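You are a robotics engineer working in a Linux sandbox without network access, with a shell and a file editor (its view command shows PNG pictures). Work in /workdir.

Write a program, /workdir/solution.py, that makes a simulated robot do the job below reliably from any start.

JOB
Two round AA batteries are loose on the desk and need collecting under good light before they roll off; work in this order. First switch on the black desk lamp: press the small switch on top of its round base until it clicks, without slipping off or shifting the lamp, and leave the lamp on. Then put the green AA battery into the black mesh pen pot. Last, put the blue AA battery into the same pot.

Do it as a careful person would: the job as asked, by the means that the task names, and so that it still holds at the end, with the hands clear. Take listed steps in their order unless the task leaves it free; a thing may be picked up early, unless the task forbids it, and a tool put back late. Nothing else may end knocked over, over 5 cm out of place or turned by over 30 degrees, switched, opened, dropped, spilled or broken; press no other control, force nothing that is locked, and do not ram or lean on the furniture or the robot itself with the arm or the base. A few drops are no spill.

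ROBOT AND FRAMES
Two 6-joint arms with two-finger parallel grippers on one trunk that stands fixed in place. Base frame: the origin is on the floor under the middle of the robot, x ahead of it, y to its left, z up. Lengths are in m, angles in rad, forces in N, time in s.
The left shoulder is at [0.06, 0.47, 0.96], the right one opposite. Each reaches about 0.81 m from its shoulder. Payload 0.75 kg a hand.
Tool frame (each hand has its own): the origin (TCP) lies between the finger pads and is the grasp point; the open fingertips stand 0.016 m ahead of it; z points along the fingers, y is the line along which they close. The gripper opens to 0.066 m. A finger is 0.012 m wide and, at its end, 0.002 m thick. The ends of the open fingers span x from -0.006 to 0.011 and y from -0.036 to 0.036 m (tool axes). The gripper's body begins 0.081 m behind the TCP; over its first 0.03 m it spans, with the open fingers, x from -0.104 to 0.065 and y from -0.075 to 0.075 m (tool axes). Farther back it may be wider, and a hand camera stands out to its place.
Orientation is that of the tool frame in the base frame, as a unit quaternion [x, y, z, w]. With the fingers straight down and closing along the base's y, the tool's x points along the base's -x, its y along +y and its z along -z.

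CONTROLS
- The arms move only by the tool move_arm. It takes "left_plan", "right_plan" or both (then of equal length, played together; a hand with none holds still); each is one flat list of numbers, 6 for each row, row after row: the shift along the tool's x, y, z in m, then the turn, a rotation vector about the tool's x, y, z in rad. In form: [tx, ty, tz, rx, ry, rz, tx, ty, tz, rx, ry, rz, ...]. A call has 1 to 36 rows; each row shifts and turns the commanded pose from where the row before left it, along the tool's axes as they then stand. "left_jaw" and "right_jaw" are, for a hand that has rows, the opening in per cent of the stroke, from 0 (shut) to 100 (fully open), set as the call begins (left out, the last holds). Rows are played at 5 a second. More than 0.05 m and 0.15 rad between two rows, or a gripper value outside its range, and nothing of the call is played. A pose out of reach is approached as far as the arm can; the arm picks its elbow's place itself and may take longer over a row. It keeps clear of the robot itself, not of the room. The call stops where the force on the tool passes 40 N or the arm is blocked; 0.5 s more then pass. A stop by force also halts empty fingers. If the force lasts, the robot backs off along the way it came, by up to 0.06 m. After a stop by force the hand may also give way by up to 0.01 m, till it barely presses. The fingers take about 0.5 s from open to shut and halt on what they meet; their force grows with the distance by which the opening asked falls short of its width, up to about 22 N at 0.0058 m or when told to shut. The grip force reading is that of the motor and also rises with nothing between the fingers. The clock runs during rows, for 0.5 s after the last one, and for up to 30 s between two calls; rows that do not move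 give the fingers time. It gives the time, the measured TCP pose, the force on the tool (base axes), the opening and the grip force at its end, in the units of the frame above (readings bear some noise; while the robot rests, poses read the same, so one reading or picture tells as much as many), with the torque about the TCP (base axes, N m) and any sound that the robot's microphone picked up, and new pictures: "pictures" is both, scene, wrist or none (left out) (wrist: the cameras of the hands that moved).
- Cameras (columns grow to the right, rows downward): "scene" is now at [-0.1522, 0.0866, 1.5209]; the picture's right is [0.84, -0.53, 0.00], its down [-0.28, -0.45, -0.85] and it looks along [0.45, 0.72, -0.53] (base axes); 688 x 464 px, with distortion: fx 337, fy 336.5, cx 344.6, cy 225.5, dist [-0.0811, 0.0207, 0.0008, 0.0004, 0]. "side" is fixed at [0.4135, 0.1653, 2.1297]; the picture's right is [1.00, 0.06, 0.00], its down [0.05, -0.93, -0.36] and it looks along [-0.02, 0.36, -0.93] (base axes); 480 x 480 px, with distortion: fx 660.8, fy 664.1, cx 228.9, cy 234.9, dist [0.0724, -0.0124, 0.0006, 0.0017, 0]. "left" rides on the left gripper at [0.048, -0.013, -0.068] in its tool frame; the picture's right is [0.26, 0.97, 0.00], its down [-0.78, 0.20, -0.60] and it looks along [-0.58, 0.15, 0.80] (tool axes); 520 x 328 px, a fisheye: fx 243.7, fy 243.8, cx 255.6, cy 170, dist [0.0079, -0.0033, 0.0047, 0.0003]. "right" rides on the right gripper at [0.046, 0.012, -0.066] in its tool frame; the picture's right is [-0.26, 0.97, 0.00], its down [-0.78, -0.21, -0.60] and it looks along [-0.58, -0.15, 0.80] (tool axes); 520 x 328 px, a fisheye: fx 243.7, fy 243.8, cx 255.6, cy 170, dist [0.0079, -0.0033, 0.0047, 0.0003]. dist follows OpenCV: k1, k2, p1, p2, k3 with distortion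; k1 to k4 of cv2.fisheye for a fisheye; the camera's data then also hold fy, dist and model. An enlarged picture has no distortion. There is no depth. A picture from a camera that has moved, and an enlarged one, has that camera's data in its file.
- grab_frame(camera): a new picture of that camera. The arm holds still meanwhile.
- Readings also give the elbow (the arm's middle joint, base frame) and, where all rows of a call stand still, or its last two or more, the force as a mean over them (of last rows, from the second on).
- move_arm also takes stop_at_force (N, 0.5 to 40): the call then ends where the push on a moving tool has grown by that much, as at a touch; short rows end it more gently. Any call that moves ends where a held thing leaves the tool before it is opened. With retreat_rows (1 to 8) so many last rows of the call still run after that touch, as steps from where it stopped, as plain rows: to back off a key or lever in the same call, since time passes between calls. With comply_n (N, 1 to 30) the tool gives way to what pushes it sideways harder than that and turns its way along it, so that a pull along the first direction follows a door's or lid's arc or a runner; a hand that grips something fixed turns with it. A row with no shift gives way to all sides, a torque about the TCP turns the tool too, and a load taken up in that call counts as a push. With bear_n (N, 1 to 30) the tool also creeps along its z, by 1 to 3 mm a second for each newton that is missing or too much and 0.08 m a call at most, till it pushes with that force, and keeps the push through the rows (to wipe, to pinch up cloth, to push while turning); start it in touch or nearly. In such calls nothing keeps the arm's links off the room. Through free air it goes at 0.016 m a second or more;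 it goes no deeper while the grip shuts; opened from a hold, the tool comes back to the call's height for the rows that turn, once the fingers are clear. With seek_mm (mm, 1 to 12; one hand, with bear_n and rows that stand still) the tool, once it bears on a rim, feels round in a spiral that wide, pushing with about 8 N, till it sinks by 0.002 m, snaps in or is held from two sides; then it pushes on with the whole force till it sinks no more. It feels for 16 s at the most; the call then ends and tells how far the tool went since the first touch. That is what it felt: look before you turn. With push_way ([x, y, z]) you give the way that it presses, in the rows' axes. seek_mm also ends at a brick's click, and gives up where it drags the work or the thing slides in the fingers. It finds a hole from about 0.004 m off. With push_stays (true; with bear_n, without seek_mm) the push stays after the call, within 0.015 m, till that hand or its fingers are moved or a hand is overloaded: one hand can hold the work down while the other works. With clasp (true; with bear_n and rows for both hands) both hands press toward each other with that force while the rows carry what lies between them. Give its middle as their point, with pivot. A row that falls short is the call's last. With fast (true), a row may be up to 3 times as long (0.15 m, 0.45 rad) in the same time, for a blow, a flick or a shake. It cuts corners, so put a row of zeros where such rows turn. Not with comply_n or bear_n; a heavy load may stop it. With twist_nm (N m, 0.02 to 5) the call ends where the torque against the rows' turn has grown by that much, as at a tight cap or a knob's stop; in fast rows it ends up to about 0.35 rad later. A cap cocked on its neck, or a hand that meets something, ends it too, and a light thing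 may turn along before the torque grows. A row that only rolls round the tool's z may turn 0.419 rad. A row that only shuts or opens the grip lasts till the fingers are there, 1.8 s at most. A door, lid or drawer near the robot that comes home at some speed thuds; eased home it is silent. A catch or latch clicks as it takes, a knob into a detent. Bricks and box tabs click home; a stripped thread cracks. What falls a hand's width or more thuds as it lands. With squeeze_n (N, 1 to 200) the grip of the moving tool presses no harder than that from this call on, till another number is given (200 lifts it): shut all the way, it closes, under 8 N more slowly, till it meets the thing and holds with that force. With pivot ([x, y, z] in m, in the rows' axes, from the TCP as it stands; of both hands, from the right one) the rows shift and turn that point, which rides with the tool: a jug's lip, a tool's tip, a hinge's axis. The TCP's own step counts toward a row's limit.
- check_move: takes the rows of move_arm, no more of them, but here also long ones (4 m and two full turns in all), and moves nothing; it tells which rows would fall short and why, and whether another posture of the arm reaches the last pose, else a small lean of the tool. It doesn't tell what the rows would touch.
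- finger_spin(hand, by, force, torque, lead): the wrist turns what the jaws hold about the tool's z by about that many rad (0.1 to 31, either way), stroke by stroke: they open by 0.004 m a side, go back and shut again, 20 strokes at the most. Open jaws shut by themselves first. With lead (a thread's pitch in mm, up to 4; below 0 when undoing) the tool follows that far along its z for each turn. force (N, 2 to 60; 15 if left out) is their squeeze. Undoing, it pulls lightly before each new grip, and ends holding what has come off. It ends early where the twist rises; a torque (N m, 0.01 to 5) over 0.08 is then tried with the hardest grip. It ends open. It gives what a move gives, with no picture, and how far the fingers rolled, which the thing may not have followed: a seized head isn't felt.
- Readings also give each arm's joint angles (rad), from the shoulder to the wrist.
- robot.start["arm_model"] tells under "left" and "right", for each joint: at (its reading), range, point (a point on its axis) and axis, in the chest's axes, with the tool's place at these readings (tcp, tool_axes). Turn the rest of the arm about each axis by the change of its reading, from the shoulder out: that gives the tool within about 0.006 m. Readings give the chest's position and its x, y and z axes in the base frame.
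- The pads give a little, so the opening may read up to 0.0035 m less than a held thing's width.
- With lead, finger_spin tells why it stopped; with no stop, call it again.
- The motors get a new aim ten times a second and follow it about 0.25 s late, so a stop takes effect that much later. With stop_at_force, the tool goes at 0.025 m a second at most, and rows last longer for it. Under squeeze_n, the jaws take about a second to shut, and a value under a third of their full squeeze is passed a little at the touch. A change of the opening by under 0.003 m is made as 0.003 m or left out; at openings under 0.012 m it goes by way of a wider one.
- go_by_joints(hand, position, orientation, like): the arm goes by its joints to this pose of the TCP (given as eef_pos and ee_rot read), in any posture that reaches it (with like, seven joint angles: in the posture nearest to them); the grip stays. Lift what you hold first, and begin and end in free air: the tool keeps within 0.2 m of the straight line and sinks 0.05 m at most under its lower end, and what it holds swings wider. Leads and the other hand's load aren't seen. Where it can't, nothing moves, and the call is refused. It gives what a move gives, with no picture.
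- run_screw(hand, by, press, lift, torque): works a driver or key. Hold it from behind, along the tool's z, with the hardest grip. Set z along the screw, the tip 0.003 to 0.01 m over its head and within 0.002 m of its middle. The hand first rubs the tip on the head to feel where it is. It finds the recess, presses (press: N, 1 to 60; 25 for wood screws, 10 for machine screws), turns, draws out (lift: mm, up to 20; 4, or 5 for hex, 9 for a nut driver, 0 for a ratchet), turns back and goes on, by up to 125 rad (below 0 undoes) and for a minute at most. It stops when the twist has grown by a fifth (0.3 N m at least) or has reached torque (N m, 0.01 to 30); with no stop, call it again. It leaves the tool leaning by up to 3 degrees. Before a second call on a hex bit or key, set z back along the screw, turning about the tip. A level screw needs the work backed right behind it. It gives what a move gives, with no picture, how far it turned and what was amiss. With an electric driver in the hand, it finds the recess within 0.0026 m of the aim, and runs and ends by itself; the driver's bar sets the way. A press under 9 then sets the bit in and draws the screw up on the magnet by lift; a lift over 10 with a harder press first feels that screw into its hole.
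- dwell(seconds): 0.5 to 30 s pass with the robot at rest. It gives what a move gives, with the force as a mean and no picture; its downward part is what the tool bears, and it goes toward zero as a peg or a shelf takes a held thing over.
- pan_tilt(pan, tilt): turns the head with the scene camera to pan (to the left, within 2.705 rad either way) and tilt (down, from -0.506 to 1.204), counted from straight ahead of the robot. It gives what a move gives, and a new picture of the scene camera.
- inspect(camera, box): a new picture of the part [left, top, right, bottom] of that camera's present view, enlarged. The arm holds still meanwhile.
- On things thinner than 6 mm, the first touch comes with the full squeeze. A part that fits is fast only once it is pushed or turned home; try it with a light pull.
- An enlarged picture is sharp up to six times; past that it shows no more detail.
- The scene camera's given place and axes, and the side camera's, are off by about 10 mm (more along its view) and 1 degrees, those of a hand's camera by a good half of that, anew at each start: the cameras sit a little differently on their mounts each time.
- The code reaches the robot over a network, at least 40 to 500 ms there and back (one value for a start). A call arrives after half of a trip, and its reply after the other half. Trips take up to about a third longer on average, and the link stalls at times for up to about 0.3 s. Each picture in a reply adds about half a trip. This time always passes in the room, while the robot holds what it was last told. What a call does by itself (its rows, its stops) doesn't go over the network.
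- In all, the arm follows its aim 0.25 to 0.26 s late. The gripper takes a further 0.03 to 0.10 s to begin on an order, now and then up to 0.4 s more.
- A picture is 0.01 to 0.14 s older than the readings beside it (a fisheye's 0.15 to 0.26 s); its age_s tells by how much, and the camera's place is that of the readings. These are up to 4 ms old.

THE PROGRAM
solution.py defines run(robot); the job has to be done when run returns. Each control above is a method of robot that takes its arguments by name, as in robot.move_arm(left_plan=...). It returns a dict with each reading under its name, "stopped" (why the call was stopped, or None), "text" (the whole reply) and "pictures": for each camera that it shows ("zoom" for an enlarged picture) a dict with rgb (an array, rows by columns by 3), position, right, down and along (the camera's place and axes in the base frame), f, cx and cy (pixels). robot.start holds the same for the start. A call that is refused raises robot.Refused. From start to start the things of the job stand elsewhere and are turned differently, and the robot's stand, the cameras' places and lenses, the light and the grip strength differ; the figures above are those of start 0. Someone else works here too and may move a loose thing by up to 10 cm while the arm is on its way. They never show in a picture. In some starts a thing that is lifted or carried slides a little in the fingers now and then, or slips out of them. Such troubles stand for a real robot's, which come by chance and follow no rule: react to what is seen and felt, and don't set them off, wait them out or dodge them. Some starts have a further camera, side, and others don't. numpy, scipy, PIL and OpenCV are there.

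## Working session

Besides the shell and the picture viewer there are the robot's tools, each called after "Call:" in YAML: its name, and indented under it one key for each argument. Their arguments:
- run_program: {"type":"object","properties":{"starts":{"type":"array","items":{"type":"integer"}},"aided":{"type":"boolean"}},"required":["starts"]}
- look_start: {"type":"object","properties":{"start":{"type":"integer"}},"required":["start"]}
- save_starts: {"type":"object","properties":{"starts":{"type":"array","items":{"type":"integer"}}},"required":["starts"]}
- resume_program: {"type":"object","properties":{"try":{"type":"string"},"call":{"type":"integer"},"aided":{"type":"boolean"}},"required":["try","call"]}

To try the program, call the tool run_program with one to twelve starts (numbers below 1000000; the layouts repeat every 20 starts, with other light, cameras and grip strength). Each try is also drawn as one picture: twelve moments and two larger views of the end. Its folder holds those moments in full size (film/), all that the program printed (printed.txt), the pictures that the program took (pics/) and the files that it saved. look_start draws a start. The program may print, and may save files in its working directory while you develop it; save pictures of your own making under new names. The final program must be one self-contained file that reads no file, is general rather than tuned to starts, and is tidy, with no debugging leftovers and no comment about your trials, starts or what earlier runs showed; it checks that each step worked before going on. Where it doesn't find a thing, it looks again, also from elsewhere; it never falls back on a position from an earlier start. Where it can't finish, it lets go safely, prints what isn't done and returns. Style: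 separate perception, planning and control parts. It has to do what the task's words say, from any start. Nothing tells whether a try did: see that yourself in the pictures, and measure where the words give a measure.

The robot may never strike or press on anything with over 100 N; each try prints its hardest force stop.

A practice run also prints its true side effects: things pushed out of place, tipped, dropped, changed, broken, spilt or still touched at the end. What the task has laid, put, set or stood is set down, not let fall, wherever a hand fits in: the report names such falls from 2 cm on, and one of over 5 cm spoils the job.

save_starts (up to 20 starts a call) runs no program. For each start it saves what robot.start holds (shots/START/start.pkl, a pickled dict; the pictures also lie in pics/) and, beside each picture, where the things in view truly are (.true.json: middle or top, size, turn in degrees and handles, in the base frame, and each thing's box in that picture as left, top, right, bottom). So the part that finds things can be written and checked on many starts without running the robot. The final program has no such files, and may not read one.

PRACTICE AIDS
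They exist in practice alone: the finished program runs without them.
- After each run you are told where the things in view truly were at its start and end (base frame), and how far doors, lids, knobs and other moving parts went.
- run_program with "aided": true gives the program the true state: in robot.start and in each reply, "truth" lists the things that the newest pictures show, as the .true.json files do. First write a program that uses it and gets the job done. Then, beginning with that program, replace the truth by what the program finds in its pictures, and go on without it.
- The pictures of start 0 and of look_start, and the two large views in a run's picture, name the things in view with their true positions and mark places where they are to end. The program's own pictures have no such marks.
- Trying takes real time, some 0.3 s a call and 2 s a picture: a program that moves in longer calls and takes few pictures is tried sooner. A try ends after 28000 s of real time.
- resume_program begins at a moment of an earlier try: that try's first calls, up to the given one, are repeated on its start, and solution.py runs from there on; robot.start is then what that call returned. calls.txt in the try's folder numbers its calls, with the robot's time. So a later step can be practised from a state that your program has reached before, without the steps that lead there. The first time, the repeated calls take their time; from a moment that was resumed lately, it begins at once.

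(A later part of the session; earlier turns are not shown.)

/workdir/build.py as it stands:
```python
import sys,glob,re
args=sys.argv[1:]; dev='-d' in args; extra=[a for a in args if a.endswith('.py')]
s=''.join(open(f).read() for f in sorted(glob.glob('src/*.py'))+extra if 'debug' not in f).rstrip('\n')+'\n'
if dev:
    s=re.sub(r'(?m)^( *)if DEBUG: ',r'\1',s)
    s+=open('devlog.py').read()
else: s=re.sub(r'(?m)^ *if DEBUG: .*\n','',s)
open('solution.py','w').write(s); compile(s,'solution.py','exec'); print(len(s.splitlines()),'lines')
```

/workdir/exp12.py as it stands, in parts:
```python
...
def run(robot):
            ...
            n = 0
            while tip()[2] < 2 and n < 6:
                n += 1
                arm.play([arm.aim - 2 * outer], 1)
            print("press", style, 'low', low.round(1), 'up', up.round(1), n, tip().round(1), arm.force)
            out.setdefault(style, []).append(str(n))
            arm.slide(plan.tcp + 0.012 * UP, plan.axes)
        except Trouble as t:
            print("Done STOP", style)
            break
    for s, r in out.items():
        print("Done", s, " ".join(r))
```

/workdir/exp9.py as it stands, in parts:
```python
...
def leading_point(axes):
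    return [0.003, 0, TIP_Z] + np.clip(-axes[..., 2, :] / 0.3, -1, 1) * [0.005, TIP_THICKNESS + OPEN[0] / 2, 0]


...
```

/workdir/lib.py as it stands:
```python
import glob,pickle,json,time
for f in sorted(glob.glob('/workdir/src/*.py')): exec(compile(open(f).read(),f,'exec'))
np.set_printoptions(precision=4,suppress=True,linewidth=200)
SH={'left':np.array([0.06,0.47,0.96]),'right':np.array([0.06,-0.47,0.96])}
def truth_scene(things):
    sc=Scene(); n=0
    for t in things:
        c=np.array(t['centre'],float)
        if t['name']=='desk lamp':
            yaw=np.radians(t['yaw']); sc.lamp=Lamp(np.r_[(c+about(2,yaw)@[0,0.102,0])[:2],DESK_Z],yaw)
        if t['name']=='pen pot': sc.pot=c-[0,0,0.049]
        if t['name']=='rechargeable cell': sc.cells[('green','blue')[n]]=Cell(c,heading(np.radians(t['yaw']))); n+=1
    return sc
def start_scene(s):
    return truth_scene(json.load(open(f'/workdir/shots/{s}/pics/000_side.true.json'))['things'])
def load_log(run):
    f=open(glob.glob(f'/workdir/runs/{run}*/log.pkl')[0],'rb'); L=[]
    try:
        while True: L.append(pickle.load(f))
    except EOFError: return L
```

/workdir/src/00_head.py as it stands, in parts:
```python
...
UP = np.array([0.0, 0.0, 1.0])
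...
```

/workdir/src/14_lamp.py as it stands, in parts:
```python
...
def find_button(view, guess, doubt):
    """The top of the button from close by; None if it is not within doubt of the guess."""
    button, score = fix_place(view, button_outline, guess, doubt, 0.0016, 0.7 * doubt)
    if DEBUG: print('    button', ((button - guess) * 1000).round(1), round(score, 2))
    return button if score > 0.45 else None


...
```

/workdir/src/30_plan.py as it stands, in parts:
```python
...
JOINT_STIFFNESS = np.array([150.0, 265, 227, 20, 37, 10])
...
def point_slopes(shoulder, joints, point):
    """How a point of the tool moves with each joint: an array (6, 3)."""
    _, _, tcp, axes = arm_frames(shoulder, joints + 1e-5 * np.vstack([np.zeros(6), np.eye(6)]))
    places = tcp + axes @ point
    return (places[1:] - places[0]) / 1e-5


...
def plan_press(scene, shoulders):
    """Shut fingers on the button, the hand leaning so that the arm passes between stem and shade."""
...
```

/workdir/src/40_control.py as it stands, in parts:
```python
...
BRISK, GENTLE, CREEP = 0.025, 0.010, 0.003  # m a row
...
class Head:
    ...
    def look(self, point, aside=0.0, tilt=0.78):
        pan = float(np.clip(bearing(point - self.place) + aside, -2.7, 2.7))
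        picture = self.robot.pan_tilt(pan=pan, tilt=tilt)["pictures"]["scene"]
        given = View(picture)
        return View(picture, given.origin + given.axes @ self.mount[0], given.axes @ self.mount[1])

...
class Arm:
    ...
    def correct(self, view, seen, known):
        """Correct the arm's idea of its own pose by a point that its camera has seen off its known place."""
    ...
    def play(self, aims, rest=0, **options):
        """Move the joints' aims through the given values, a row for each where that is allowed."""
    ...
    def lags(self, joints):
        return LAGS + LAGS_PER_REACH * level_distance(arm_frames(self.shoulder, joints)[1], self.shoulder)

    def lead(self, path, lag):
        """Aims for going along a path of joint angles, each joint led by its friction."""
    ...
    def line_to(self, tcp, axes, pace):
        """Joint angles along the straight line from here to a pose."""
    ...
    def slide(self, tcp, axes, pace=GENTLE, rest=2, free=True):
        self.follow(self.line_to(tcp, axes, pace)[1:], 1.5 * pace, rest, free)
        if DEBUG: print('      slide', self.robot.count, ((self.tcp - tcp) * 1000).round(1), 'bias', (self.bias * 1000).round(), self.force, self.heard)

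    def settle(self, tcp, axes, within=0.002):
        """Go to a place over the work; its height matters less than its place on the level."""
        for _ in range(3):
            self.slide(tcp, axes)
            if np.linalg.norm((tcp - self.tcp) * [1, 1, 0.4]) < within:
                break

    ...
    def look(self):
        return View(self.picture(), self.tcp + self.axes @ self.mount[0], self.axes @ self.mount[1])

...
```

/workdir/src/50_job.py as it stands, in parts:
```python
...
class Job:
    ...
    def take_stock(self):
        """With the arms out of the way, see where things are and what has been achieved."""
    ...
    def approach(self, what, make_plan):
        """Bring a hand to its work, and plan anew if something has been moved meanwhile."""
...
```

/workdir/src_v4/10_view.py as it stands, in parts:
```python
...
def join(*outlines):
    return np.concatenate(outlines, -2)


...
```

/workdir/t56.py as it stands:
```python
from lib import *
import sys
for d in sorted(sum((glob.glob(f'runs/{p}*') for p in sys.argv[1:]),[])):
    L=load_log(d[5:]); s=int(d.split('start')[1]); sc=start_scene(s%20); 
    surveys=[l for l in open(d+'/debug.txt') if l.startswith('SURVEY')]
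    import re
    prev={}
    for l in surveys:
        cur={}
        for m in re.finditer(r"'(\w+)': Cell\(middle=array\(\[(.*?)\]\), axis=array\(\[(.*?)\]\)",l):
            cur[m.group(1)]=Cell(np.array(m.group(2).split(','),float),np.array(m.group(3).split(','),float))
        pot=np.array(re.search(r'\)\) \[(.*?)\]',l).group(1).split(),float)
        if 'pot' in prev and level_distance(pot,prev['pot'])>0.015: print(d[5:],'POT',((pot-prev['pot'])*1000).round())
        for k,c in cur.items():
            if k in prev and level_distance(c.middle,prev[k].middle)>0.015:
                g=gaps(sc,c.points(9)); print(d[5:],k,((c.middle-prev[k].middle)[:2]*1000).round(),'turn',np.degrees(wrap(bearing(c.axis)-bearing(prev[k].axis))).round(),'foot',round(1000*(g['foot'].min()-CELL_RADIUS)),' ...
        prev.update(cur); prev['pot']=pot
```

Call:
run_program:
  starts: [140,160,180,129,130,131,136,121,126,127,133,135]

```text
start 140: the program ran to its end; ended at 225 s after 140 calls; force stops 0; side effects: none; picture: runs/044_start140/film.png
truly, at the start (base frame, m): desk lamp switch middle [0.632, 0.594, 0.782], slid to -0.0 (shut 0.0, open 0.002); rechargeable cell middle [0.265, 0.822, 0.767], turned 158.0 degrees; pen pot middle [0.479, 0.771, 0.809], turned 79.0 degrees; rechargeable cell middle [0.411, 0.555, 0.767], turned 103.0 degrees
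truly, at the end (base frame, m): desk lamp switch middle [0.632, 0.594, 0.782], slid to -0.0 (shut 0.0, open 0.002); rechargeable cell middle [0.481, 0.784, 0.771], turned 0.0 degrees; pen pot middle [0.479, 0.771, 0.809], turned 79.0 degrees; rechargeable cell middle [0.48, 0.763, 0.771], turned 177.0 degrees
truly, parts that move: desk lamp switch slides from 0 (shut) to 2 (open) mm: -0 at the start, -0 to 1.3 on the way, -0 at the end; space key slides from 0 (shut) to 4 (open) mm: -0 at the start, -0 to -0 on the way, -0 at the end; opt key slides from 0 (shut) to 4 (open) mm: -0 at the start, -0 to -0 on the way, -0 at the end; v key slides from 0 (shut) to 4 (open) mm: -0 at the start, -0 to -0 on the way, -0 at the end; alt key slides from 0 (shut) to 4 (open) mm: -0 at the start, -0 to -0 on the way, -0 at the end; c key slides from 0 (shut) to 4 (open) mm: -0 at the start, -0 to -0 on the way, -0 at the end; sys key slides from 0 (shut) to 4 (open) mm: -0 at the start, -0 to -0 on the way, -0 at the end; x key slides from 0 (shut) to 4 (open) mm: -0 at the start, -0 to -0 on the way, -0 at the end
Done.

start 160: the program ran to its end; ended at 251 s after 139 calls; force stops 0; side effects: none; picture: runs/044_start160/film.png
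truly, at the start (base frame, m): desk lamp switch middle [0.632, 0.594, 0.782], slid to -0.0 (shut 0.0, open 0.002); rechargeable cell middle [0.265, 0.822, 0.767], turned 158.0 degrees; pen pot middle [0.479, 0.771, 0.809], turned 79.0 degrees; rechargeable cell middle [0.411, 0.555, 0.767], turned 103.0 degrees; desk lamp middle [0.65, 0.51, 0.988], turned 45.0 degrees
truly, at the end (base frame, m): desk lamp switch middle [0.632, 0.594, 0.782], slid to -0.0 (shut 0.0, open 0.002); rechargeable cell middle [0.47, 0.78, 0.771], turned 12.0 degrees; pen pot middle [0.479, 0.771, 0.809], turned 79.0 degrees; rechargeable cell middle [0.483, 0.768, 0.771], turned -168.0 degrees
truly, parts that move: desk lamp switch slides from 0 (shut) to 2 (open) mm: -0 at the start, -0 to 2 on the way, -0 at the end; left key slides from 0 (shut) to 4 (open) mm: -0 at the start, -0 to -0 on the way, -0 at the end; right control key slides from 0 (shut) to 4 (open) mm: -0 at the start, -0 to -0 on the way, -0 at the end; down key slides from 0 (shut) to 4 (open) mm: -0 at the start, -0 to -0 on the way, -0 at the end; fn key slides from 0 (shut) to 4 (open) mm: -0 at the start, -0 to -0 on the way, -0 at the end; right key slides from 0 (shut) to 4 (open) mm: -0 at the start, -0 to -0 on the way, -0 at the end; menu key slides from 0 (shut) to 4 (open) mm: -0 at the start, -0 to -0 on the way, -0 at the end; space key slides from 0 (shut) to 4 (open) mm: -0 at the start, -0 to -0 on the way, -0 at the end
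Done.

start 180: the program ran to its end; ended at 261 s after 147 calls; force stops 0; side effects: none; picture: runs/044_start180/film.png
truly, at the start (base frame, m): desk lamp switch middle [0.632, 0.594, 0.782], slid to -0.0 (shut 0.0, open 0.002); rechargeable cell middle [0.265, 0.822, 0.767], turned 158.0 degrees; pen pot middle [0.479, 0.771, 0.809], turned 79.0 degrees; rechargeable cell middle [0.411, 0.555, 0.767], turned 103.0 degrees; desk lamp middle [0.65, 0.51, 0.988], turned 45.0 degrees
truly, at the end (base frame, m): desk lamp switch middle [0.632, 0.594, 0.782], slid to -0.0 (shut 0.0, open 0.002); rechargeable cell middle [0.487, 0.78, 0.771], turned -20.0 degrees; pen pot middle [0.48, 0.771, 0.809], turned 79.0 degrees; rechargeable cell middle [0.468, 0.765, 0.771], turned 147.0 degrees
truly, parts that move: desk lamp switch slides from 0 (shut) to 2 (open) mm: -0 at the start, -0 to 1.5 on the way, -0 at the end; down key slides from 0 (shut) to 4 (open) mm: -0 at the start, -0 to -0 on the way, -0 at the end; left key slides from 0 (shut) to 4 (open) mm: -0 at the start, -0 to -0 on the way, -0 at the end; right key slides from 0 (shut) to 4 (open) mm: -0 at the start, -0 to -0 on the way, -0 at the end; right control key slides from 0 (shut) to 4 (open) mm: -0 at the start, -0 to -0 on the way, -0 at the end; fn key slides from 0 (shut) to 4 (open) mm: -0 at the start, -0 to -0 on the way, -0 at the end; menu key slides from 0 (shut) to 4 (open) mm: -0 at the start, -0 to -0 on the way, -0 at the end; up key slides from 0 (shut) to 4 (open) mm: -0 at the start, -0 to -0 on the way, -0 at the end
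Done.

start 129: the program ran to its end; ended at 320 s after 169 calls; force stops 0; side effects: none; picture: runs/044_start129/film.png
truly, at the start (base frame, m): desk lamp switch middle [0.467, -0.227, 0.782], slid to -0.0 (shut 0.0, open 0.002); rechargeable cell middle [0.258, -0.002, 0.767], turned 153.0 degrees; pen pot middle [0.488, 0.041, 0.809], turned -140.0 degrees; rechargeable cell middle [0.326, 0.043, 0.767], turned -148.0 degrees; desk lamp middle [0.42, -0.299, 0.988], turned 0.0 degrees; notebook middle [0.56, 0.19, 0.766], turned -2.0 degrees; sponge middle [0.55, 0.34, 0.776]; water bowl middle [0.66, 0.003, 0.786], turned -90.0 degrees
truly, at the end (base frame, m): desk lamp switch middle [0.467, -0.227, 0.782], slid to -0.0 (shut 0.0, open 0.002); rechargeable cell middle [0.473, 0.048, 0.771], turned 62.0 degrees; pen pot middle [0.49, 0.04, 0.809], turned -139.0 degrees; rechargeable cell middle [0.492, 0.042, 0.771], turned -105.0 degrees
truly, parts that move: desk lamp switch slides from 0 (shut) to 2 (open) mm: -0 at the start, -0 to 0.9 on the way, -0 at the end; fn key slides from 0 (shut) to 4 (open) mm: -0 at the start, -0 to -0 on the way, -0 at the end; right control key slides from 0 (shut) to 4 (open) mm: -0 at the start, -0 to -0 on the way, -0 at the end; menu key slides from 0 (shut) to 4 (open) mm: -0 at the start, -0 to -0 on the way, -0 at the end; left key slides from 0 (shut) to 4 (open) mm: -0 at the start, -0 to -0 on the way, -0 at the end; down key slides from 0 (shut) to 4 (open) mm: -0 at the start, -0 to -0 on the way, -0 at the end; right key slides from 0 (shut) to 4 (open) mm: -0 at the start, -0 to -0 on the way, -0 at the end; space key slides from 0 (shut) to 4 (open) mm: -0 at the start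, -0 to -0 on the way, -0 at the end
Trouble: the green battery no longer lies as it did
Done.

start 130: the program ran to its end; ended at 316 s after 161 calls; force stops 0; side effects: none; picture: runs/044_start130/film.png
truly, at the start (base frame, m): desk lamp switch middle [0.467, -0.127, 0.782], slid to -0.0 (shut 0.0, open 0.002); rechargeable cell middle [0.367, 0.037, 0.767], turned -15.0 degrees; pen pot middle [0.46, 0.082, 0.809], turned 85.0 degrees; rechargeable cell middle [0.328, 0.123, 0.767], turned -140.0 degrees; desk lamp middle [0.42, -0.199, 0.988], turned 0.0 degrees; notebook middle [0.56, 0.29, 0.766], turned -2.0 degrees; water bowl middle [0.66, 0.103, 0.786], turned -90.0 degrees
truly, at the end (base frame, m): desk lamp switch middle [0.467, -0.127, 0.782], slid to -0.0 (shut 0.0, open 0.002); rechargeable cell middle [0.444, 0.089, 0.771], turned 62.0 degrees; pen pot middle [0.46, 0.08, 0.809], turned 85.0 degrees; rechargeable cell middle [0.466, 0.07, 0.771], turned 23.0 degrees
truly, parts that move: desk lamp switch slides from 0 (shut) to 2 (open) mm: -0 at the start, -0 to 1.1 on the way, -0 at the end; right key slides from 0 (shut) to 4 (open) mm: -0 at the start, -0 to -0 on the way, -0 at the end; down key slides from 0 (shut) to 4 (open) mm: -0 at the start, -0 to -0 on the way, -0 at the end; end key slides from 0 (shut) to 4 (open) mm: -0 at the start, -0 to -0 on the way, -0 at the end; left key slides from 0 (shut) to 4 (open) mm: -0 at the start, -0 to -0 on the way, -0 at the end; high g piano key turns from 0 (shut) to 4 (open) degrees: -0 at the start, -0 to -0 on the way, -0 at the end; high a piano key turns from 0 (shut) to 4 (open) degrees: -0 at the start, -0 to -0 on the way, -0 at the end;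 high f piano key turns from 0 (shut) to 4 (open) degrees: -0 at the start, -0 to -0 on the way, -0 at the end
Trouble: the blue battery no longer lies as it did
Done.

start 131: the program ran to its end; ended at 475 s after 216 calls; force stops 0; side effects: none; picture: runs/044_start131/film.png
truly, at the start (base frame, m): desk lamp switch middle [0.467, -0.127, 0.782], slid to -0.0 (shut 0.0, open 0.002); rechargeable cell middle [0.4, 0.035, 0.767], turned 80.0 degrees; pen pot middle [0.52, 0.084, 0.809], turned 69.0 degrees; rechargeable cell middle [0.321, 0.083, 0.767], turned -85.0 degrees; desk lamp middle [0.42, -0.199, 0.988], turned 0.0 degrees; notebook middle [0.56, 0.29, 0.766], turned -2.0 degrees; water bowl middle [0.66, 0.103, 0.786], turned -90.0 degrees
truly, at the end (base frame, m): desk lamp switch middle [0.467, -0.127, 0.782], slid to -0.0 (shut 0.0, open 0.002); rechargeable cell middle [0.536, 0.072, 0.789], turned -44.0 degrees; pen pot middle [0.52, 0.085, 0.809], turned 69.0 degrees; rechargeable cell middle [0.506, 0.075, 0.789], turned 45.0 degrees
truly, parts that move: desk lamp switch slides from 0 (shut) to 2 (open) mm: -0 at the start, -0 to 1.5 on the way, -0 at the end; high a piano key turns from 0 (shut) to 4 (open) degrees: -0 at the start, -0 to -0 on the way, -0 at the end; fn key slides from 0 (shut) to 4 (open) mm: -0 at the start, -0 to -0 on the way, -0 at the end; right control key slides from 0 (shut) to 4 (open) mm: -0 at the start, -0 to -0 on the way, -0 at the end; menu key slides from 0 (shut) to 4 (open) mm: -0 at the start, -0 to -0 on the way, -0 at the end; left key slides from 0 (shut) to 4 (open) mm: -0 at the start, -0 to -0 on the way, -0 at the end; down key slides from 0 (shut) to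 4 (open) mm: -0 at the start, -0 to -0 on the way, -0 at the end; right key slides from 0 (shut) to 4 (open) mm: -0 at the start, -0 to -0 on the way, -0 at the end
Trouble: the green battery no longer lies as it did
Done.

start 136: the program ran to its end; ended at 275 s after 150 calls; force stops 0; side effects: none; picture: runs/044_start136/film.png
truly, at the start (base frame, m): desk lamp switch middle [0.467, -0.077, 0.782], slid to -0.0 (shut 0.0, open 0.002); rechargeable cell middle [0.313, 0.153, 0.767], turned 68.0 degrees; pen pot middle [0.454, 0.115, 0.809], turned -90.0 degrees; rechargeable cell middle [0.282, -0.062, 0.767], turned -97.0 degrees; desk lamp middle [0.42, -0.149, 0.988], turned 0.0 degrees
truly, at the end (base frame, m): desk lamp switch middle [0.467, -0.077, 0.782], slid to -0.0 (shut 0.0, open 0.002); rechargeable cell middle [0.467, 0.11, 0.771], turned 77.0 degrees; pen pot middle [0.454, 0.115, 0.809], turned -89.0 degrees; rechargeable cell middle [0.455, 0.124, 0.771], turned 77.0 degrees
truly, parts that move: desk lamp switch slides from 0 (shut) to 2 (open) mm: -0 at the start, -0 to 1.4 on the way, -0 at the end; fn key slides from 0 (shut) to 4 (open) mm: -0 at the start, -0 to -0 on the way, -0 at the end; menu key slides from 0 (shut) to 4 (open) mm: -0 at the start, -0 to -0 on the way, -0 at the end; right control key slides from 0 (shut) to 4 (open) mm: -0 at the start, -0 to -0 on the way, -0 at the end; left key slides from 0 (shut) to 4 (open) mm: -0 at the start, -0 to -0 on the way, -0 at the end; down key slides from 0 (shut) to 4 (open) mm: -0 at the start, -0 to -0 on the way, -0 at the end; space key slides from 0 (shut) to 4 (open) mm: -0 at the start, -0 to -0 on the way, -0 at the end; right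 key slides from 0 (shut) to 4 (open) mm: -0 at the start, -0 to -0 on the way, -0 at the end
Done.

start 121: the program ran to its end; ended at 292 s after 150 calls; force stops 0; side effects: none; picture: runs/044_start121/film.png
truly, at the start (base frame, m): desk lamp switch middle [0.517, -0.177, 0.782], slid to -0.0 (shut 0.0, open 0.002); rechargeable cell middle [0.32, 0.079, 0.767], turned 99.0 degrees; pen pot middle [0.493, 0.063, 0.809], turned -119.0 degrees; rechargeable cell middle [0.386, 0.014, 0.767], turned -48.0 degrees; desk lamp middle [0.47, -0.249, 0.988], turned 0.0 degrees; notebook middle [0.61, 0.24, 0.766], turned -2.0 degrees
truly, at the end (base frame, m): desk lamp switch middle [0.52, -0.174, 0.782], slid to -0.0 (shut 0.0, open 0.002); rechargeable cell middle [0.501, 0.076, 0.771], turned -29.0 degrees; pen pot middle [0.493, 0.062, 0.809], turned -119.0 degrees; rechargeable cell middle [0.487, 0.047, 0.771], turned 148.0 degrees
truly, parts that move: desk lamp switch slides from 0 (shut) to 2 (open) mm: -0 at the start, -0 to 1.6 on the way, -0 at the end; menu key slides from 0 (shut) to 4 (open) mm: -0 at the start, -0 to -0 on the way, -0 at the end; down key slides from 0 (shut) to 4 (open) mm: -0 at the start, -0 to -0 on the way, -0 at the end; space key slides from 0 (shut) to 4 (open) mm: -0 at the start, -0 to -0 on the way, -0 at the end; slash key slides from 0 (shut) to 4 (open) mm: -0 at the start, -0 to -0 on the way, -0 at the end; right shift key slides from 0 (shut) to 4 (open) mm: -0 at the start, -0 to -0 on the way, -0 at the end; dot key slides from 0 (shut) to 4 (open) mm: -0 at the start, -0 to -0 on the way, -0 at the end; comma key slides from 0 (shut) to 4 (open) mm: -0 at the start, -0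 to -0 on the way, -0 at the end
Trouble: low after the press [ 1.7  0.9 -0.8]
Trouble: low after the press [1.9 0.9 0.2]
Trouble: low after the press [2.3 1.3 0.8]
Trouble: low after the press [4.1 2.2 2.9]
Done.

start 126: the program ran to its end; ended at 281 s after 154 calls; force stops 0; side effects: none; picture: runs/044_start126/film.png
truly, at the start (base frame, m): desk lamp switch middle [0.468, -0.129, 0.782], slid to -0.0 (shut 0.0, open 0.002); rechargeable cell middle [0.298, 0.061, 0.767], turned 146.0 degrees; pen pot middle [0.527, 0.088, 0.809], turned -156.0 degrees; rechargeable cell middle [0.27, -0.075, 0.767], turned 54.0 degrees; desk lamp middle [0.425, -0.203, 0.988], turned 2.0 degrees
truly, at the end (base frame, m): desk lamp switch middle [0.468, -0.129, 0.782], slid to -0.0 (shut 0.0, open 0.002); rechargeable cell middle [0.538, 0.096, 0.771], turned -50.0 degrees; pen pot middle [0.527, 0.087, 0.809], turned -156.0 degrees; rechargeable cell middle [0.528, 0.079, 0.779], turned -147.0 degrees
truly, parts that move: desk lamp switch slides from 0 (shut) to 2 (open) mm: -0 at the start, -0 to 1 on the way, -0 at the end; fn key slides from 0 (shut) to 4 (open) mm: -0 at the start, -0 to -0 on the way, -0 at the end; right control key slides from 0 (shut) to 4 (open) mm: -0 at the start, -0 to -0 on the way, -0 at the end; menu key slides from 0 (shut) to 4 (open) mm: -0 at the start, -0 to -0 on the way, -0 at the end; left key slides from 0 (shut) to 4 (open) mm: -0 at the start, -0 to -0 on the way, -0 at the end; down key slides from 0 (shut) to 4 (open) mm: -0 at the start, -0 to -0 on the way, -0 at the end; right key slides from 0 (shut) to 4 (open) mm: -0 at the start, -0 to -0 on the way, -0 at the end; space key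 slides from 0 (shut) to 4 (open) mm: -0 at the start, -0 to -0 on the way, -0 at the end
Done.

start 127: the program ran to its end; ended at 255 s after 146 calls; force stops 0; side effects: none; picture: runs/044_start127/film.png
truly, at the start (base frame, m): desk lamp switch middle [0.467, -0.177, 0.782], slid to -0.0 (shut 0.0, open 0.002); rechargeable cell middle [0.404, 0.139, 0.767], turned -90.0 degrees; pen pot middle [0.493, 0.059, 0.809], turned -6.0 degrees; rechargeable cell middle [0.357, 0.078, 0.767], turned 176.0 degrees; desk lamp middle [0.42, -0.249, 0.988], turned 0.0 degrees; notebook middle [0.56, 0.24, 0.766], turned -2.0 degrees
truly, at the end (base frame, m): desk lamp switch middle [0.467, -0.177, 0.782], slid to -0.0 (shut 0.0, open 0.002); rechargeable cell middle [0.51, 0.057, 0.771], turned 85.0 degrees; pen pot middle [0.493, 0.059, 0.809], turned -5.0 degrees; rechargeable cell middle [0.487, 0.071, 0.771], turned 50.0 degrees
truly, parts that move: desk lamp switch slides from 0 (shut) to 2 (open) mm: -0 at the start, -0 to 1.5 on the way, -0 at the end; right control key slides from 0 (shut) to 4 (open) mm: -0 at the start, -0 to -0 on the way, -0 at the end; fn key slides from 0 (shut) to 4 (open) mm: -0 at the start, -0 to -0 on the way, -0 at the end; left key slides from 0 (shut) to 4 (open) mm: -0 at the start, -0 to -0 on the way, -0 at the end; menu key slides from 0 (shut) to 4 (open) mm: -0 at the start, -0 to -0 on the way, -0 at the end; down key slides from 0 (shut) to 4 (open) mm: -0 at the start, -0 to -0 on the way, -0 at the end; right key slides from 0 (shut) to 4 (open) mm: -0 at the start, -0 to -0 on the way, -0 at the end; space key slides from 0 (shut) to 4 (open) mm: -0 at the start, -0 to -0 on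 the way, -0 at the end
Done.

start 133: the program ran to its end; ended at 274 s after 146 calls; force stops 0; side effects: none; picture: runs/044_start133/film.png
truly, at the start (base frame, m): desk lamp switch middle [0.467, -0.177, 0.782], slid to -0.0 (shut 0.0, open 0.002); rechargeable cell middle [0.294, 0.093, 0.767], turned -21.0 degrees; pen pot middle [0.519, 0.006, 0.809], turned 172.0 degrees; rechargeable cell middle [0.281, -0.073, 0.767], turned -73.0 degrees; desk lamp middle [0.42, -0.249, 0.988], turned 0.0 degrees; notebook middle [0.56, 0.24, 0.766], turned -2.0 degrees; water bowl middle [0.66, 0.053, 0.786], turned -90.0 degrees
truly, at the end (base frame, m): desk lamp switch middle [0.467, -0.177, 0.782], slid to -0.0 (shut 0.0, open 0.002); rechargeable cell middle [0.5, 0.002, 0.771], turned 98.0 degrees; pen pot middle [0.519, 0.004, 0.809], turned 171.0 degrees; rechargeable cell middle [0.528, 0.016, 0.771], turned 145.0 degrees
truly, parts that move: desk lamp switch slides from 0 (shut) to 2 (open) mm: -0 at the start, -0 to 2 on the way, -0 at the end; right control key slides from 0 (shut) to 4 (open) mm: -0 at the start, -0 to -0 on the way, -0 at the end; left key slides from 0 (shut) to 4 (open) mm: -0 at the start, -0 to -0 on the way, -0 at the end; fn key slides from 0 (shut) to 4 (open) mm: -0 at the start, -0 to -0 on the way, -0 at the end; down key slides from 0 (shut) to 4 (open) mm: -0 at the start, -0 to -0 on the way, -0 at the end; menu key slides from 0 (shut) to 4 (open) mm: -0 at the start, -0 to -0 on the way, -0 at the end; right key slides from 0 (shut) to 4 (open) mm: -0 at the start, -0 to -0 on the way, -0 at the end; space key slides from 0 (shut) to 4 (open) mm: -0 at the start, -0 to -0 on the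 way, -0 at the end
Done.

start 135: the program ran to its end; ended at 259 s after 148 calls; force stops 0; side effects: none; picture: runs/044_start135/film.png
truly, at the start (base frame, m): desk lamp switch middle [0.517, -0.177, 0.782], slid to -0.0 (shut 0.0, open 0.002); rechargeable cell middle [0.357, 0.067, 0.767], turned -86.0 degrees; pen pot middle [0.555, 0.069, 0.809], turned 144.0 degrees; rechargeable cell middle [0.362, 0.001, 0.767], turned -69.0 degrees; desk lamp middle [0.47, -0.249, 0.988], turned 0.0 degrees; notebook middle [0.61, 0.24, 0.766], turned -2.0 degrees
truly, at the end (base frame, m): desk lamp switch middle [0.517, -0.177, 0.782], slid to -0.0 (shut 0.0, open 0.002); rechargeable cell middle [0.546, 0.052, 0.771], turned 144.0 degrees; pen pot middle [0.557, 0.067, 0.809], turned 144.0 degrees; rechargeable cell middle [0.563, 0.073, 0.771], turned 111.0 degrees
truly, parts that move: desk lamp switch slides from 0 (shut) to 2 (open) mm: -0 at the start, -0 to 1.7 on the way, -0 at the end; left key slides from 0 (shut) to 4 (open) mm: -0 at the start, -0 to -0 on the way, -0 at the end; right control key slides from 0 (shut) to 4 (open) mm: -0 at the start, -0 to -0 on the way, -0 at the end; down key slides from 0 (shut) to 4 (open) mm: -0 at the start, -0 to -0 on the way, -0 at the end; fn key slides from 0 (shut) to 4 (open) mm: -0 at the start, -0 to -0 on the way, -0 at the end; right key slides from 0 (shut) to 4 (open) mm: -0 at the start, -0 to -0 on the way, -0 at the end; menu key slides from 0 (shut) to 4 (open) mm: -0 at the start, -0 to -0 on the way, -0 at the end; space key slides from 0 (shut) to 4 (open) mm: -0 at the start, -0 to -0 on the way, -0 at the end
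Done.
```

```bash
cd /workdir && grep -H "  press \|lifted" runs/044_*/debug.txt | cut -c10-140; grep -A28 "APPROACH the lamp" runs/044_start121/debug.txt | tail -22 | cut -c1-200; grep "SURVEY\|APPROACH\|Trouble" runs/044_start131/debug.txt | cut -c1-330; python3 t56.py 044
```

```text
start121/debug.txt:      press 3 [ 0.1 -0.4 -2.3] [1.2, 2.1, 7.0] click
start121/debug.txt:      lifted [5.1 3.2 5.8] [-11.5, -8.4, -5.1] 
start126/debug.txt:      press 1 [0.4 0.1 0.8] [-6.5, -5.5, 5.8] click
start126/debug.txt:      lifted [2.7 4.4 6.2] [-3.3, -2.7, -5.9] 
start127/debug.txt:      press 3 [ 0.3 -0.9 -2.6] [-8.3, -2.4, 5.1] click
start127/debug.txt:      lifted [5.1 3.6 5.7] [-4.0, -2.1, -9.1] 
start129/debug.txt:      press 1 [0.2 1.3 0.1] [-4.0, -1.1, 8.5] click
start129/debug.txt:      lifted [4.7 3.6 6.5] [-1.2, -1.3, -8.0] 
start130/debug.txt:      press 1 [-1.1  0.1 -1.4] [-3.5, -4.7, 6.7] click
start130/debug.txt:      lifted [5.7 2.6 6.6] [-3.4, -1.9, -6.7] 
start131/debug.txt:      press 2 [-2.9 -0.1 -2.6] [-1.1, -1.6, 4.3] click
start131/debug.txt:      lifted [5.1 3.9 5.3] [-2.9, -0.9, -6.3] 
start133/debug.txt:      press 2 [ 0.   1.1 -2.3] [-6.6, -5.4, 5.8] click
start133/debug.txt:      lifted [3.5 4.5 4. ] [-2.2, -3.0, -6.0] 
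start135/debug.txt:      press 4 [ 1.5 -1.8 -2.1] [0.3, 1.5, 4.4] click
start135/debug.txt:      lifted [4.7 2.4 4.9] [-1.5, 0.0, -7.8] 
start136/debug.txt:      press 2 [-0.2  0.1 -0.3] [-7.7, -7.6, 5.5] click
start136/debug.txt:      lifted [5.  1.6 5.3] [-0.4, 0.3, -5.2] 
start140/debug.txt:      press 1 [-2.2  1.1 -1. ] [-21.9, 0.5, 6.7] click
start140/debug.txt:      lifted [1.9 5.8 7.5] [2.2, -0.3, -8.5] 
start160/debug.txt:      press 1 [-1.4  1.4 -1.5] [11.9, -1.4, 3.7] click
start160/debug.txt:      lifted [ 1.8  5.7 10.4] [-4.5, 1.1, -7.1] 
start180/debug.txt:      press 3 [ 0.9 -1.5 -1. ] [-8.9, 2.7, 5.5] click
start180/debug.txt:      lifted [ 5.1  4.9 13.7] [-7.3, 0.9, -4.3] 
  pot [0.4913 0.0616 0.76  ] 0.57 0.6
    green [-0.8 -1.4 -0. ] misfit 0.2
    shine [260.  92.]
    blue [-4.3 -0.1 -0. ] misfit 0.3
    shine [284.  99.]
    button [ 18.4 -12.8  13.8] 0.91
      offsets [ 0.8  0.9  0.7 -2.   1.5 -0. ] tcp moved [-14.7   7.5 -10.6]
      slide 34 [-2.  -0.9 -1.9] bias [ -0.  -6.  -6. -12.   2.  22.] [-9.8, -6.5, 5.7] 
    button [ 0.3 -0.2 -4.7] 0.94
      offsets [ 1.1  0.4  0.7 -2.9  1.1  0.8] tcp moved [-0.3  1.3  3.7]
      slide 36 [ 2.3 -0.1  3. ] bias [  0.  -1.  -1.  20.  10. -15.] [-10.4, -3.8, 6.6] 
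    button [ 1.3 -1.2  1. ] 0.93
      offsets [ 1.2  0.4  0.7 -3.1  1.1  0.5] tcp moved [-1.3  0.9 -0.8]
      press 3 [ 0.1 -0.4 -2.3] [1.2, 2.1, 7.0] click
Trouble: low after the press [ 1.7  0.9 -0.8]
Trouble: low after the press [1.9 0.9 0.2]
Trouble: low after the press [2.3 1.3 0.8]
Trouble: low after the press [4.1 2.2 2.9]
      lifted [5.1 3.2 5.8] [-11.5, -8.4, -5.1] 
      slide 47 [-1.   3.  -2.9] bias [  0. -10.   0.   1.   8.   8.] [13.1, 3.5, -10.9] 
      slide 48 [ 0.9  1.2 -0.8] bias [ -3. -13.   9.  11.  14.  -8.] [10.9, 4.8, -8.7] 
      travel 50 [-0.9  1.4 -1.2] bias [-39.   2.  -6.  19.  -1. -27.]
SURVEY 21 Lamp(foot=array([ 0.4177, -0.0984,  0.7599]), yaw=np.float64(0.0)) [0.5169 0.0835 0.76  ] {'green': Cell(middle=array([0.3977, 0.0342, 0.7671]), axis=array([-0.1779, -0.984 ,  0.    ])), 'blue': Cell(middle=array([0.3187, 0.0828, 0.7671]), axis=array([-0.0801,  0.9968, -0.    ]))} False set()
APPROACH the lamp's switch right [ 0.74  0.56  2.03 -2.73  0.34 -2.2 ] 0.0 0.019
SURVEY 56 Lamp(foot=array([ 0.4178, -0.0983,  0.76  ]), yaw=np.float64(0.0)) [0.5165 0.0834 0.76  ] {'green': Cell(middle=array([0.3977, 0.0342, 0.7671]), axis=array([-0.1768, -0.9842,  0.    ])), 'blue': Cell(middle=array([0.3186, 0.0828, 0.7671]), axis=array([-0.0795,  0.9968, -0.    ]))} True set()
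APPROACH the green battery left [-0.91  0.75  1.39  0.06  0.8  -2.35] 0.042 0.141
Trouble: the green battery no longer lies as it did
SURVEY 83 Lamp(foot=array([ 0.4177, -0.0984,  0.76  ]), yaw=np.float64(0.0)) [0.5166 0.0835 0.76  ] {'green': Cell(middle=array([0.4596, 0.0758, 0.7671]), axis=array([-0.2175, -0.9761, -0.    ])), 'blue': Cell(middle=array([0.3187, 0.0827, 0.7671]), axis=array([-0.0819,  0.9966, -0.    ]))} True set()
APPROACH the green battery left [-0.84  0.8   1.33  0.26  0.78 -0.79] 0.066 -0.938
SURVEY 132 Lamp(foot=array([ 0.4178, -0.0984,  0.76  ]), yaw=np.float64(0.0)) [0.5164 0.0833 0.76  ] {'green': Cell(middle=array([0.3672, 0.14  , 0.7671]), axis=array([ 0.3618, -0.9323,  0.    ])), 'blue': Cell(middle=array([0.3186, 0.0828, 0.7671]), axis=array([-0.0803,  0.9968, -0.    ]))} True set()
APPROACH the green battery left [-0.77  0.51  1.9  -0.17  0.55 -2.58] 0.042 0.154
APPROACH the pen pot left [-0.7   0.81  1.04  0.    0.99  0.  ] 0.020200000000000003 0.083
SURVEY 176 Lamp(foot=array([ 0.4178, -0.0983,  0.76  ]), yaw=np.float64(0.0)) [0.5154 0.0832 0.76  ] {'blue': Cell(middle=array([0.3186, 0.0828, 0.7671]), axis=array([-0.087 ,  0.9962, -0.    ]))} True {'green'}
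APPROACH the blue battery left [-0.89  0.52  1.9  -0.38  0.49 -2.23] 0.042 0.155
APPROACH the pen pot left [-0.7   0.81  1.05 -0.    0.98 -0.  ] 0.020200000000000003 0.083
SURVEY 216 Lamp(foot=array([ 0.4177, -0.0984,  0.76  ]), yaw=np.float64(0.0)) [0.5155 0.0837 0.76  ] {} True {'blue', 'green'}
044_start129 green [ 19. -89.] turn 97.0 foot 80 pot 186 deck 75
044_start130 blue [-7. 74.] turn -89.0 foot 198 pot 112 deck 112
044_start131 green [62. 42.] turn -2.0 foot 64 pot 10 deck 260
044_start131 green [-92.  64.] turn 34.0 foot 130 pot 102 deck 164
```

```bash
cd /workdir && python3 t71.py 044_start121 30 56 right; cat runs/044_start121/calls.txt | sed -n 30,52p; ls runs/044_start121/pics | head -70 | grep png | tr '\n' ' '
```

```text
34 q [0.41  0.52  1.927 1.854 0.416 2.555] lag [  1.   9. -14. -18. -12.  17.] tau [ 0.2 -1.7  2.1 -0.5  0.8 -0.1] [-9.8 -6.5  5.7]
36 q [0.386 0.572 1.889 1.854 0.437 2.545] lag [ -3.  13.  -5.  20.   2. -27.] tau [ 0.9 -1.8  2.  -0.4  0.4 -0. ] [-10.4  -3.8   6.6]
38 q [0.385 0.612 1.89  1.951 0.451 2.448] lag [ -4.  14.   5.  23.   5. -33.] tau [ 0.8 -2.8 -1.3  0.1  0.5 -0. ] [-1.5  1.2  6. ]
39 q [0.385 0.616 1.894 1.971 0.455 2.427] lag [ -4.  13.   3.   0.  -2. -12.] tau [ 0.7 -3.7 -2.7  0.3  0.6 -0.1] [1.4 2.8 6.7]
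40 q [0.384 0.617 1.894 1.96  0.457 2.434] lag [ -3.  14.   5.   9.  -7. -19.] tau [ 1.2 -2.4 -1.2  0.2  0.9  0.1] [-1.5  1.8  4.8]
41 q [0.384 0.619 1.895 1.974 0.455 2.419] lag [-4. 13.  5. -8. -8. -4.] tau [ 0.5 -3.9 -2.7  0.3  0.7 -0.1] [1.2 2.1 7. ]
42 q [0.384 0.621 1.888 1.968 0.457 2.427] lag [ -3. -29. -11.  21.  17. -14.] tau [-0.8  2.2  2.2 -0.5 -0.9 -0.2] [-2.2 -3.2 -2.9]
43 q [0.38  0.621 1.885 1.951 0.468 2.441] lag [  2. -29. -11.  43.  13. -28.] tau [-0.1  6.1  7.8 -1.3 -1.5  0. ] [-13.4  -7.7  -6.5]
44 q [0.381 0.62  1.887 1.967 0.469 2.43 ] lag [  1. -29. -16.  32.  18. -18.] tau [ 0.1  5.5  7.3 -1.5 -1.4 -0.2] [-12.9  -7.5  -5.7]
45 q [0.379 0.621 1.882 1.971 0.475 2.432] lag [  2. -30. -13.  33.  18. -21.] tau [-0.1  4.6  7.2 -1.5 -1.4 -0.3] [-14.   -8.7  -3.3]
46 q [0.375 0.621 1.879 1.974 0.493 2.427] lag [  7. -29. -14.  35.   6. -16.] tau [-0.7  5.1  6.8 -1.4 -1.6 -0.3] [-11.5  -8.4  -5.1]
47 q [0.381 0.57  1.884 1.9   0.479 2.51 ] lag [  1. -32.   6.  -5.  -8.   2.] tau [-1.8  4.  -1.3  0.4 -1.2  0. ] [ 13.1   3.5 -10.9]
48 q [0.245 0.345 2.144 1.806 0.564 2.491] lag [ -4. -32.  16.   8.   3. -18.] tau [-0.6  3.  -1.5  0.4 -1.5  0.1] [10.9  4.8 -8.7]
49 q [ 0.412 -0.464  1.935  1.083  1.407  0.909] lag [  8. -14.  -5. -12.  -6.   1.] tau [-0.1  2.3  2.1 -0.9 -0.6  0.1] [ 1.1  3.4 -7.2]
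50 q [ 0.018 -0.66   1.493  0.029  1.932  0.019] lag [ 96.   1. -15. -57.   3.  59.] tau [-0.3  1.5  1.2 -0.4 -0.8 -0.1] [ 3.9 -2.7 -5.5]
30 63.3 s inspect
31 63.7 s inspect
32 64.1 s inspect
33 64.5 s grab_frame
34 68.1 s move_arm
35 68.4 s grab_frame
36 70.4 s move_arm
37 70.6 s grab_frame
38 72.9 s move_arm
39 74.1 s move_arm
40 75.3 s move_arm
41 76.4 s move_arm
42 78.2 s move_arm
43 79.3 s move_arm
44 80.5 s move_arm
45 81.6 s move_arm
46 82.8 s move_arm
47 84.9 s move_arm
48 88.1 s move_arm
49 96.9 s move_arm
50 101.8 s move_arm
51 103.0 s pan_tilt
52 104.2 s inspect
000_left.png 000_right.png 000_scene.png 000_side.png 009_scene.png 010_scene.png 011_scene.png 012_scene.png 013_scene.png 014_scene.png 015_scene.png 016_zoom.png 017_scene.png 018_zoom.png 019_zoom.png 020_scene.png 021_zoom.png 022_scene.png 023_zoom.png 028_right.png 031_right.png 034_scene.png 035_zoom.png 036_zoom.png 037_zoom.png 038_right.png 041_right.png 043_right.png 061_scene.png 062_zoom.png 063_scene.png 064_zoom.png 065_zoom.png 066_scene.png 067_zoom.png 
```

```bash
cd /workdir && cat > exp13.py <<'EOF'


COUNT = 60
FORCE = 7


def run(robot):
    job = Job(robot)
    job.take_stock()
    arm, plan = job.approach("the lamp's switch", lambda: plan_press(job.scene, job.shoulders))
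    button = job.scene.lamp.button
    point = leading_point(plan.axes)
    first = True
    out, ups = {}, {}
    def truth():
        return np.array([t['centre'] for t in robot.last_truth if t['name'] == 'desk lamp switch'][0])
    def tip():
        return (arm.tcp + arm.axes @ point - button) * 1000
    for i in range(COUNT + 1):
        try:
            for doubt, step in ((0.04, plan.hover), (0.015, 0.013 * UP), (0.009, 0.011 * UP))[2 * (not first):]:
                view = arm.look()
                seen = find_button(view, button, doubt)
                if seen is not None:
                    arm.correct(view, seen, button)
                arm.settle(plan.tcp + step, plan.axes, within=0.003)
            if not first:
                out[style][-1] += ":%d" % round(1000 * np.linalg.norm(truth() - was))
            first, was = False, truth()
            if i == COUNT:
                break
            style = i % 4
            tcp = plan.tcp - 0.001 * UP
            path = arm.line_to(tcp, plan.axes, CREEP)
            down = arm.lead(path, arm.aim - arm.joints)
            newton = point_slopes(arm.shoulder, path[-1], point) @ -UP / JOINT_STIFFNESS
            outer = newton * [0, 0, 1, 1, 1, 1]
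            arm.play(down + [down[-1] + share * FORCE * newton for share in (0.3, 0.6, 0.85, 1)])
            low = tip()
            eased = path[-1] + arm.bias + np.where(newton < 0, *arm.lags(path[-1]))
            if style == 0:
                arm.play([down[-1]] + [eased - f * outer for f in (0, 2, 4, 6)])
            elif style == 1:
                arm.play([down[-1]] + [eased - f * newton for f in (0, 2, 4, 6)])
            elif style == 2:
                arm.play([down[-1]] + [eased - 4 * (newton - outer) - f * outer for f in (0, 2, 4, 6)])
            else:
                arm.play([down[-1]] + [eased - f * (newton - outer) * 2 - f * outer / 2 for f in (0, 2, 4, 6)])
            up = tip()
            n = 0
            while tip()[2] < 2 and n < 6:
                n += 1
                arm.play([arm.aim - 2 * outer], 1)
            print("press", style, 'low', low.round(1), 'up', up.round(1), n, tip().round(1), arm.force)
            out.setdefault(style, []).append(str(n))
            ups.setdefault(style, []).append(up)
            arm.slide(plan.tcp + 0.012 * UP, plan.axes)
        except Trouble as t:
            print("Done STOP", style)
            break
    for s, r in out.items():
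        print("Done", s, " ".join(x.replace('0:0', '.') for x in r), np.median(ups[s], 0).round(1))
EOF
python3 build.py -d exp13.py
```

```text
1698 lines
```

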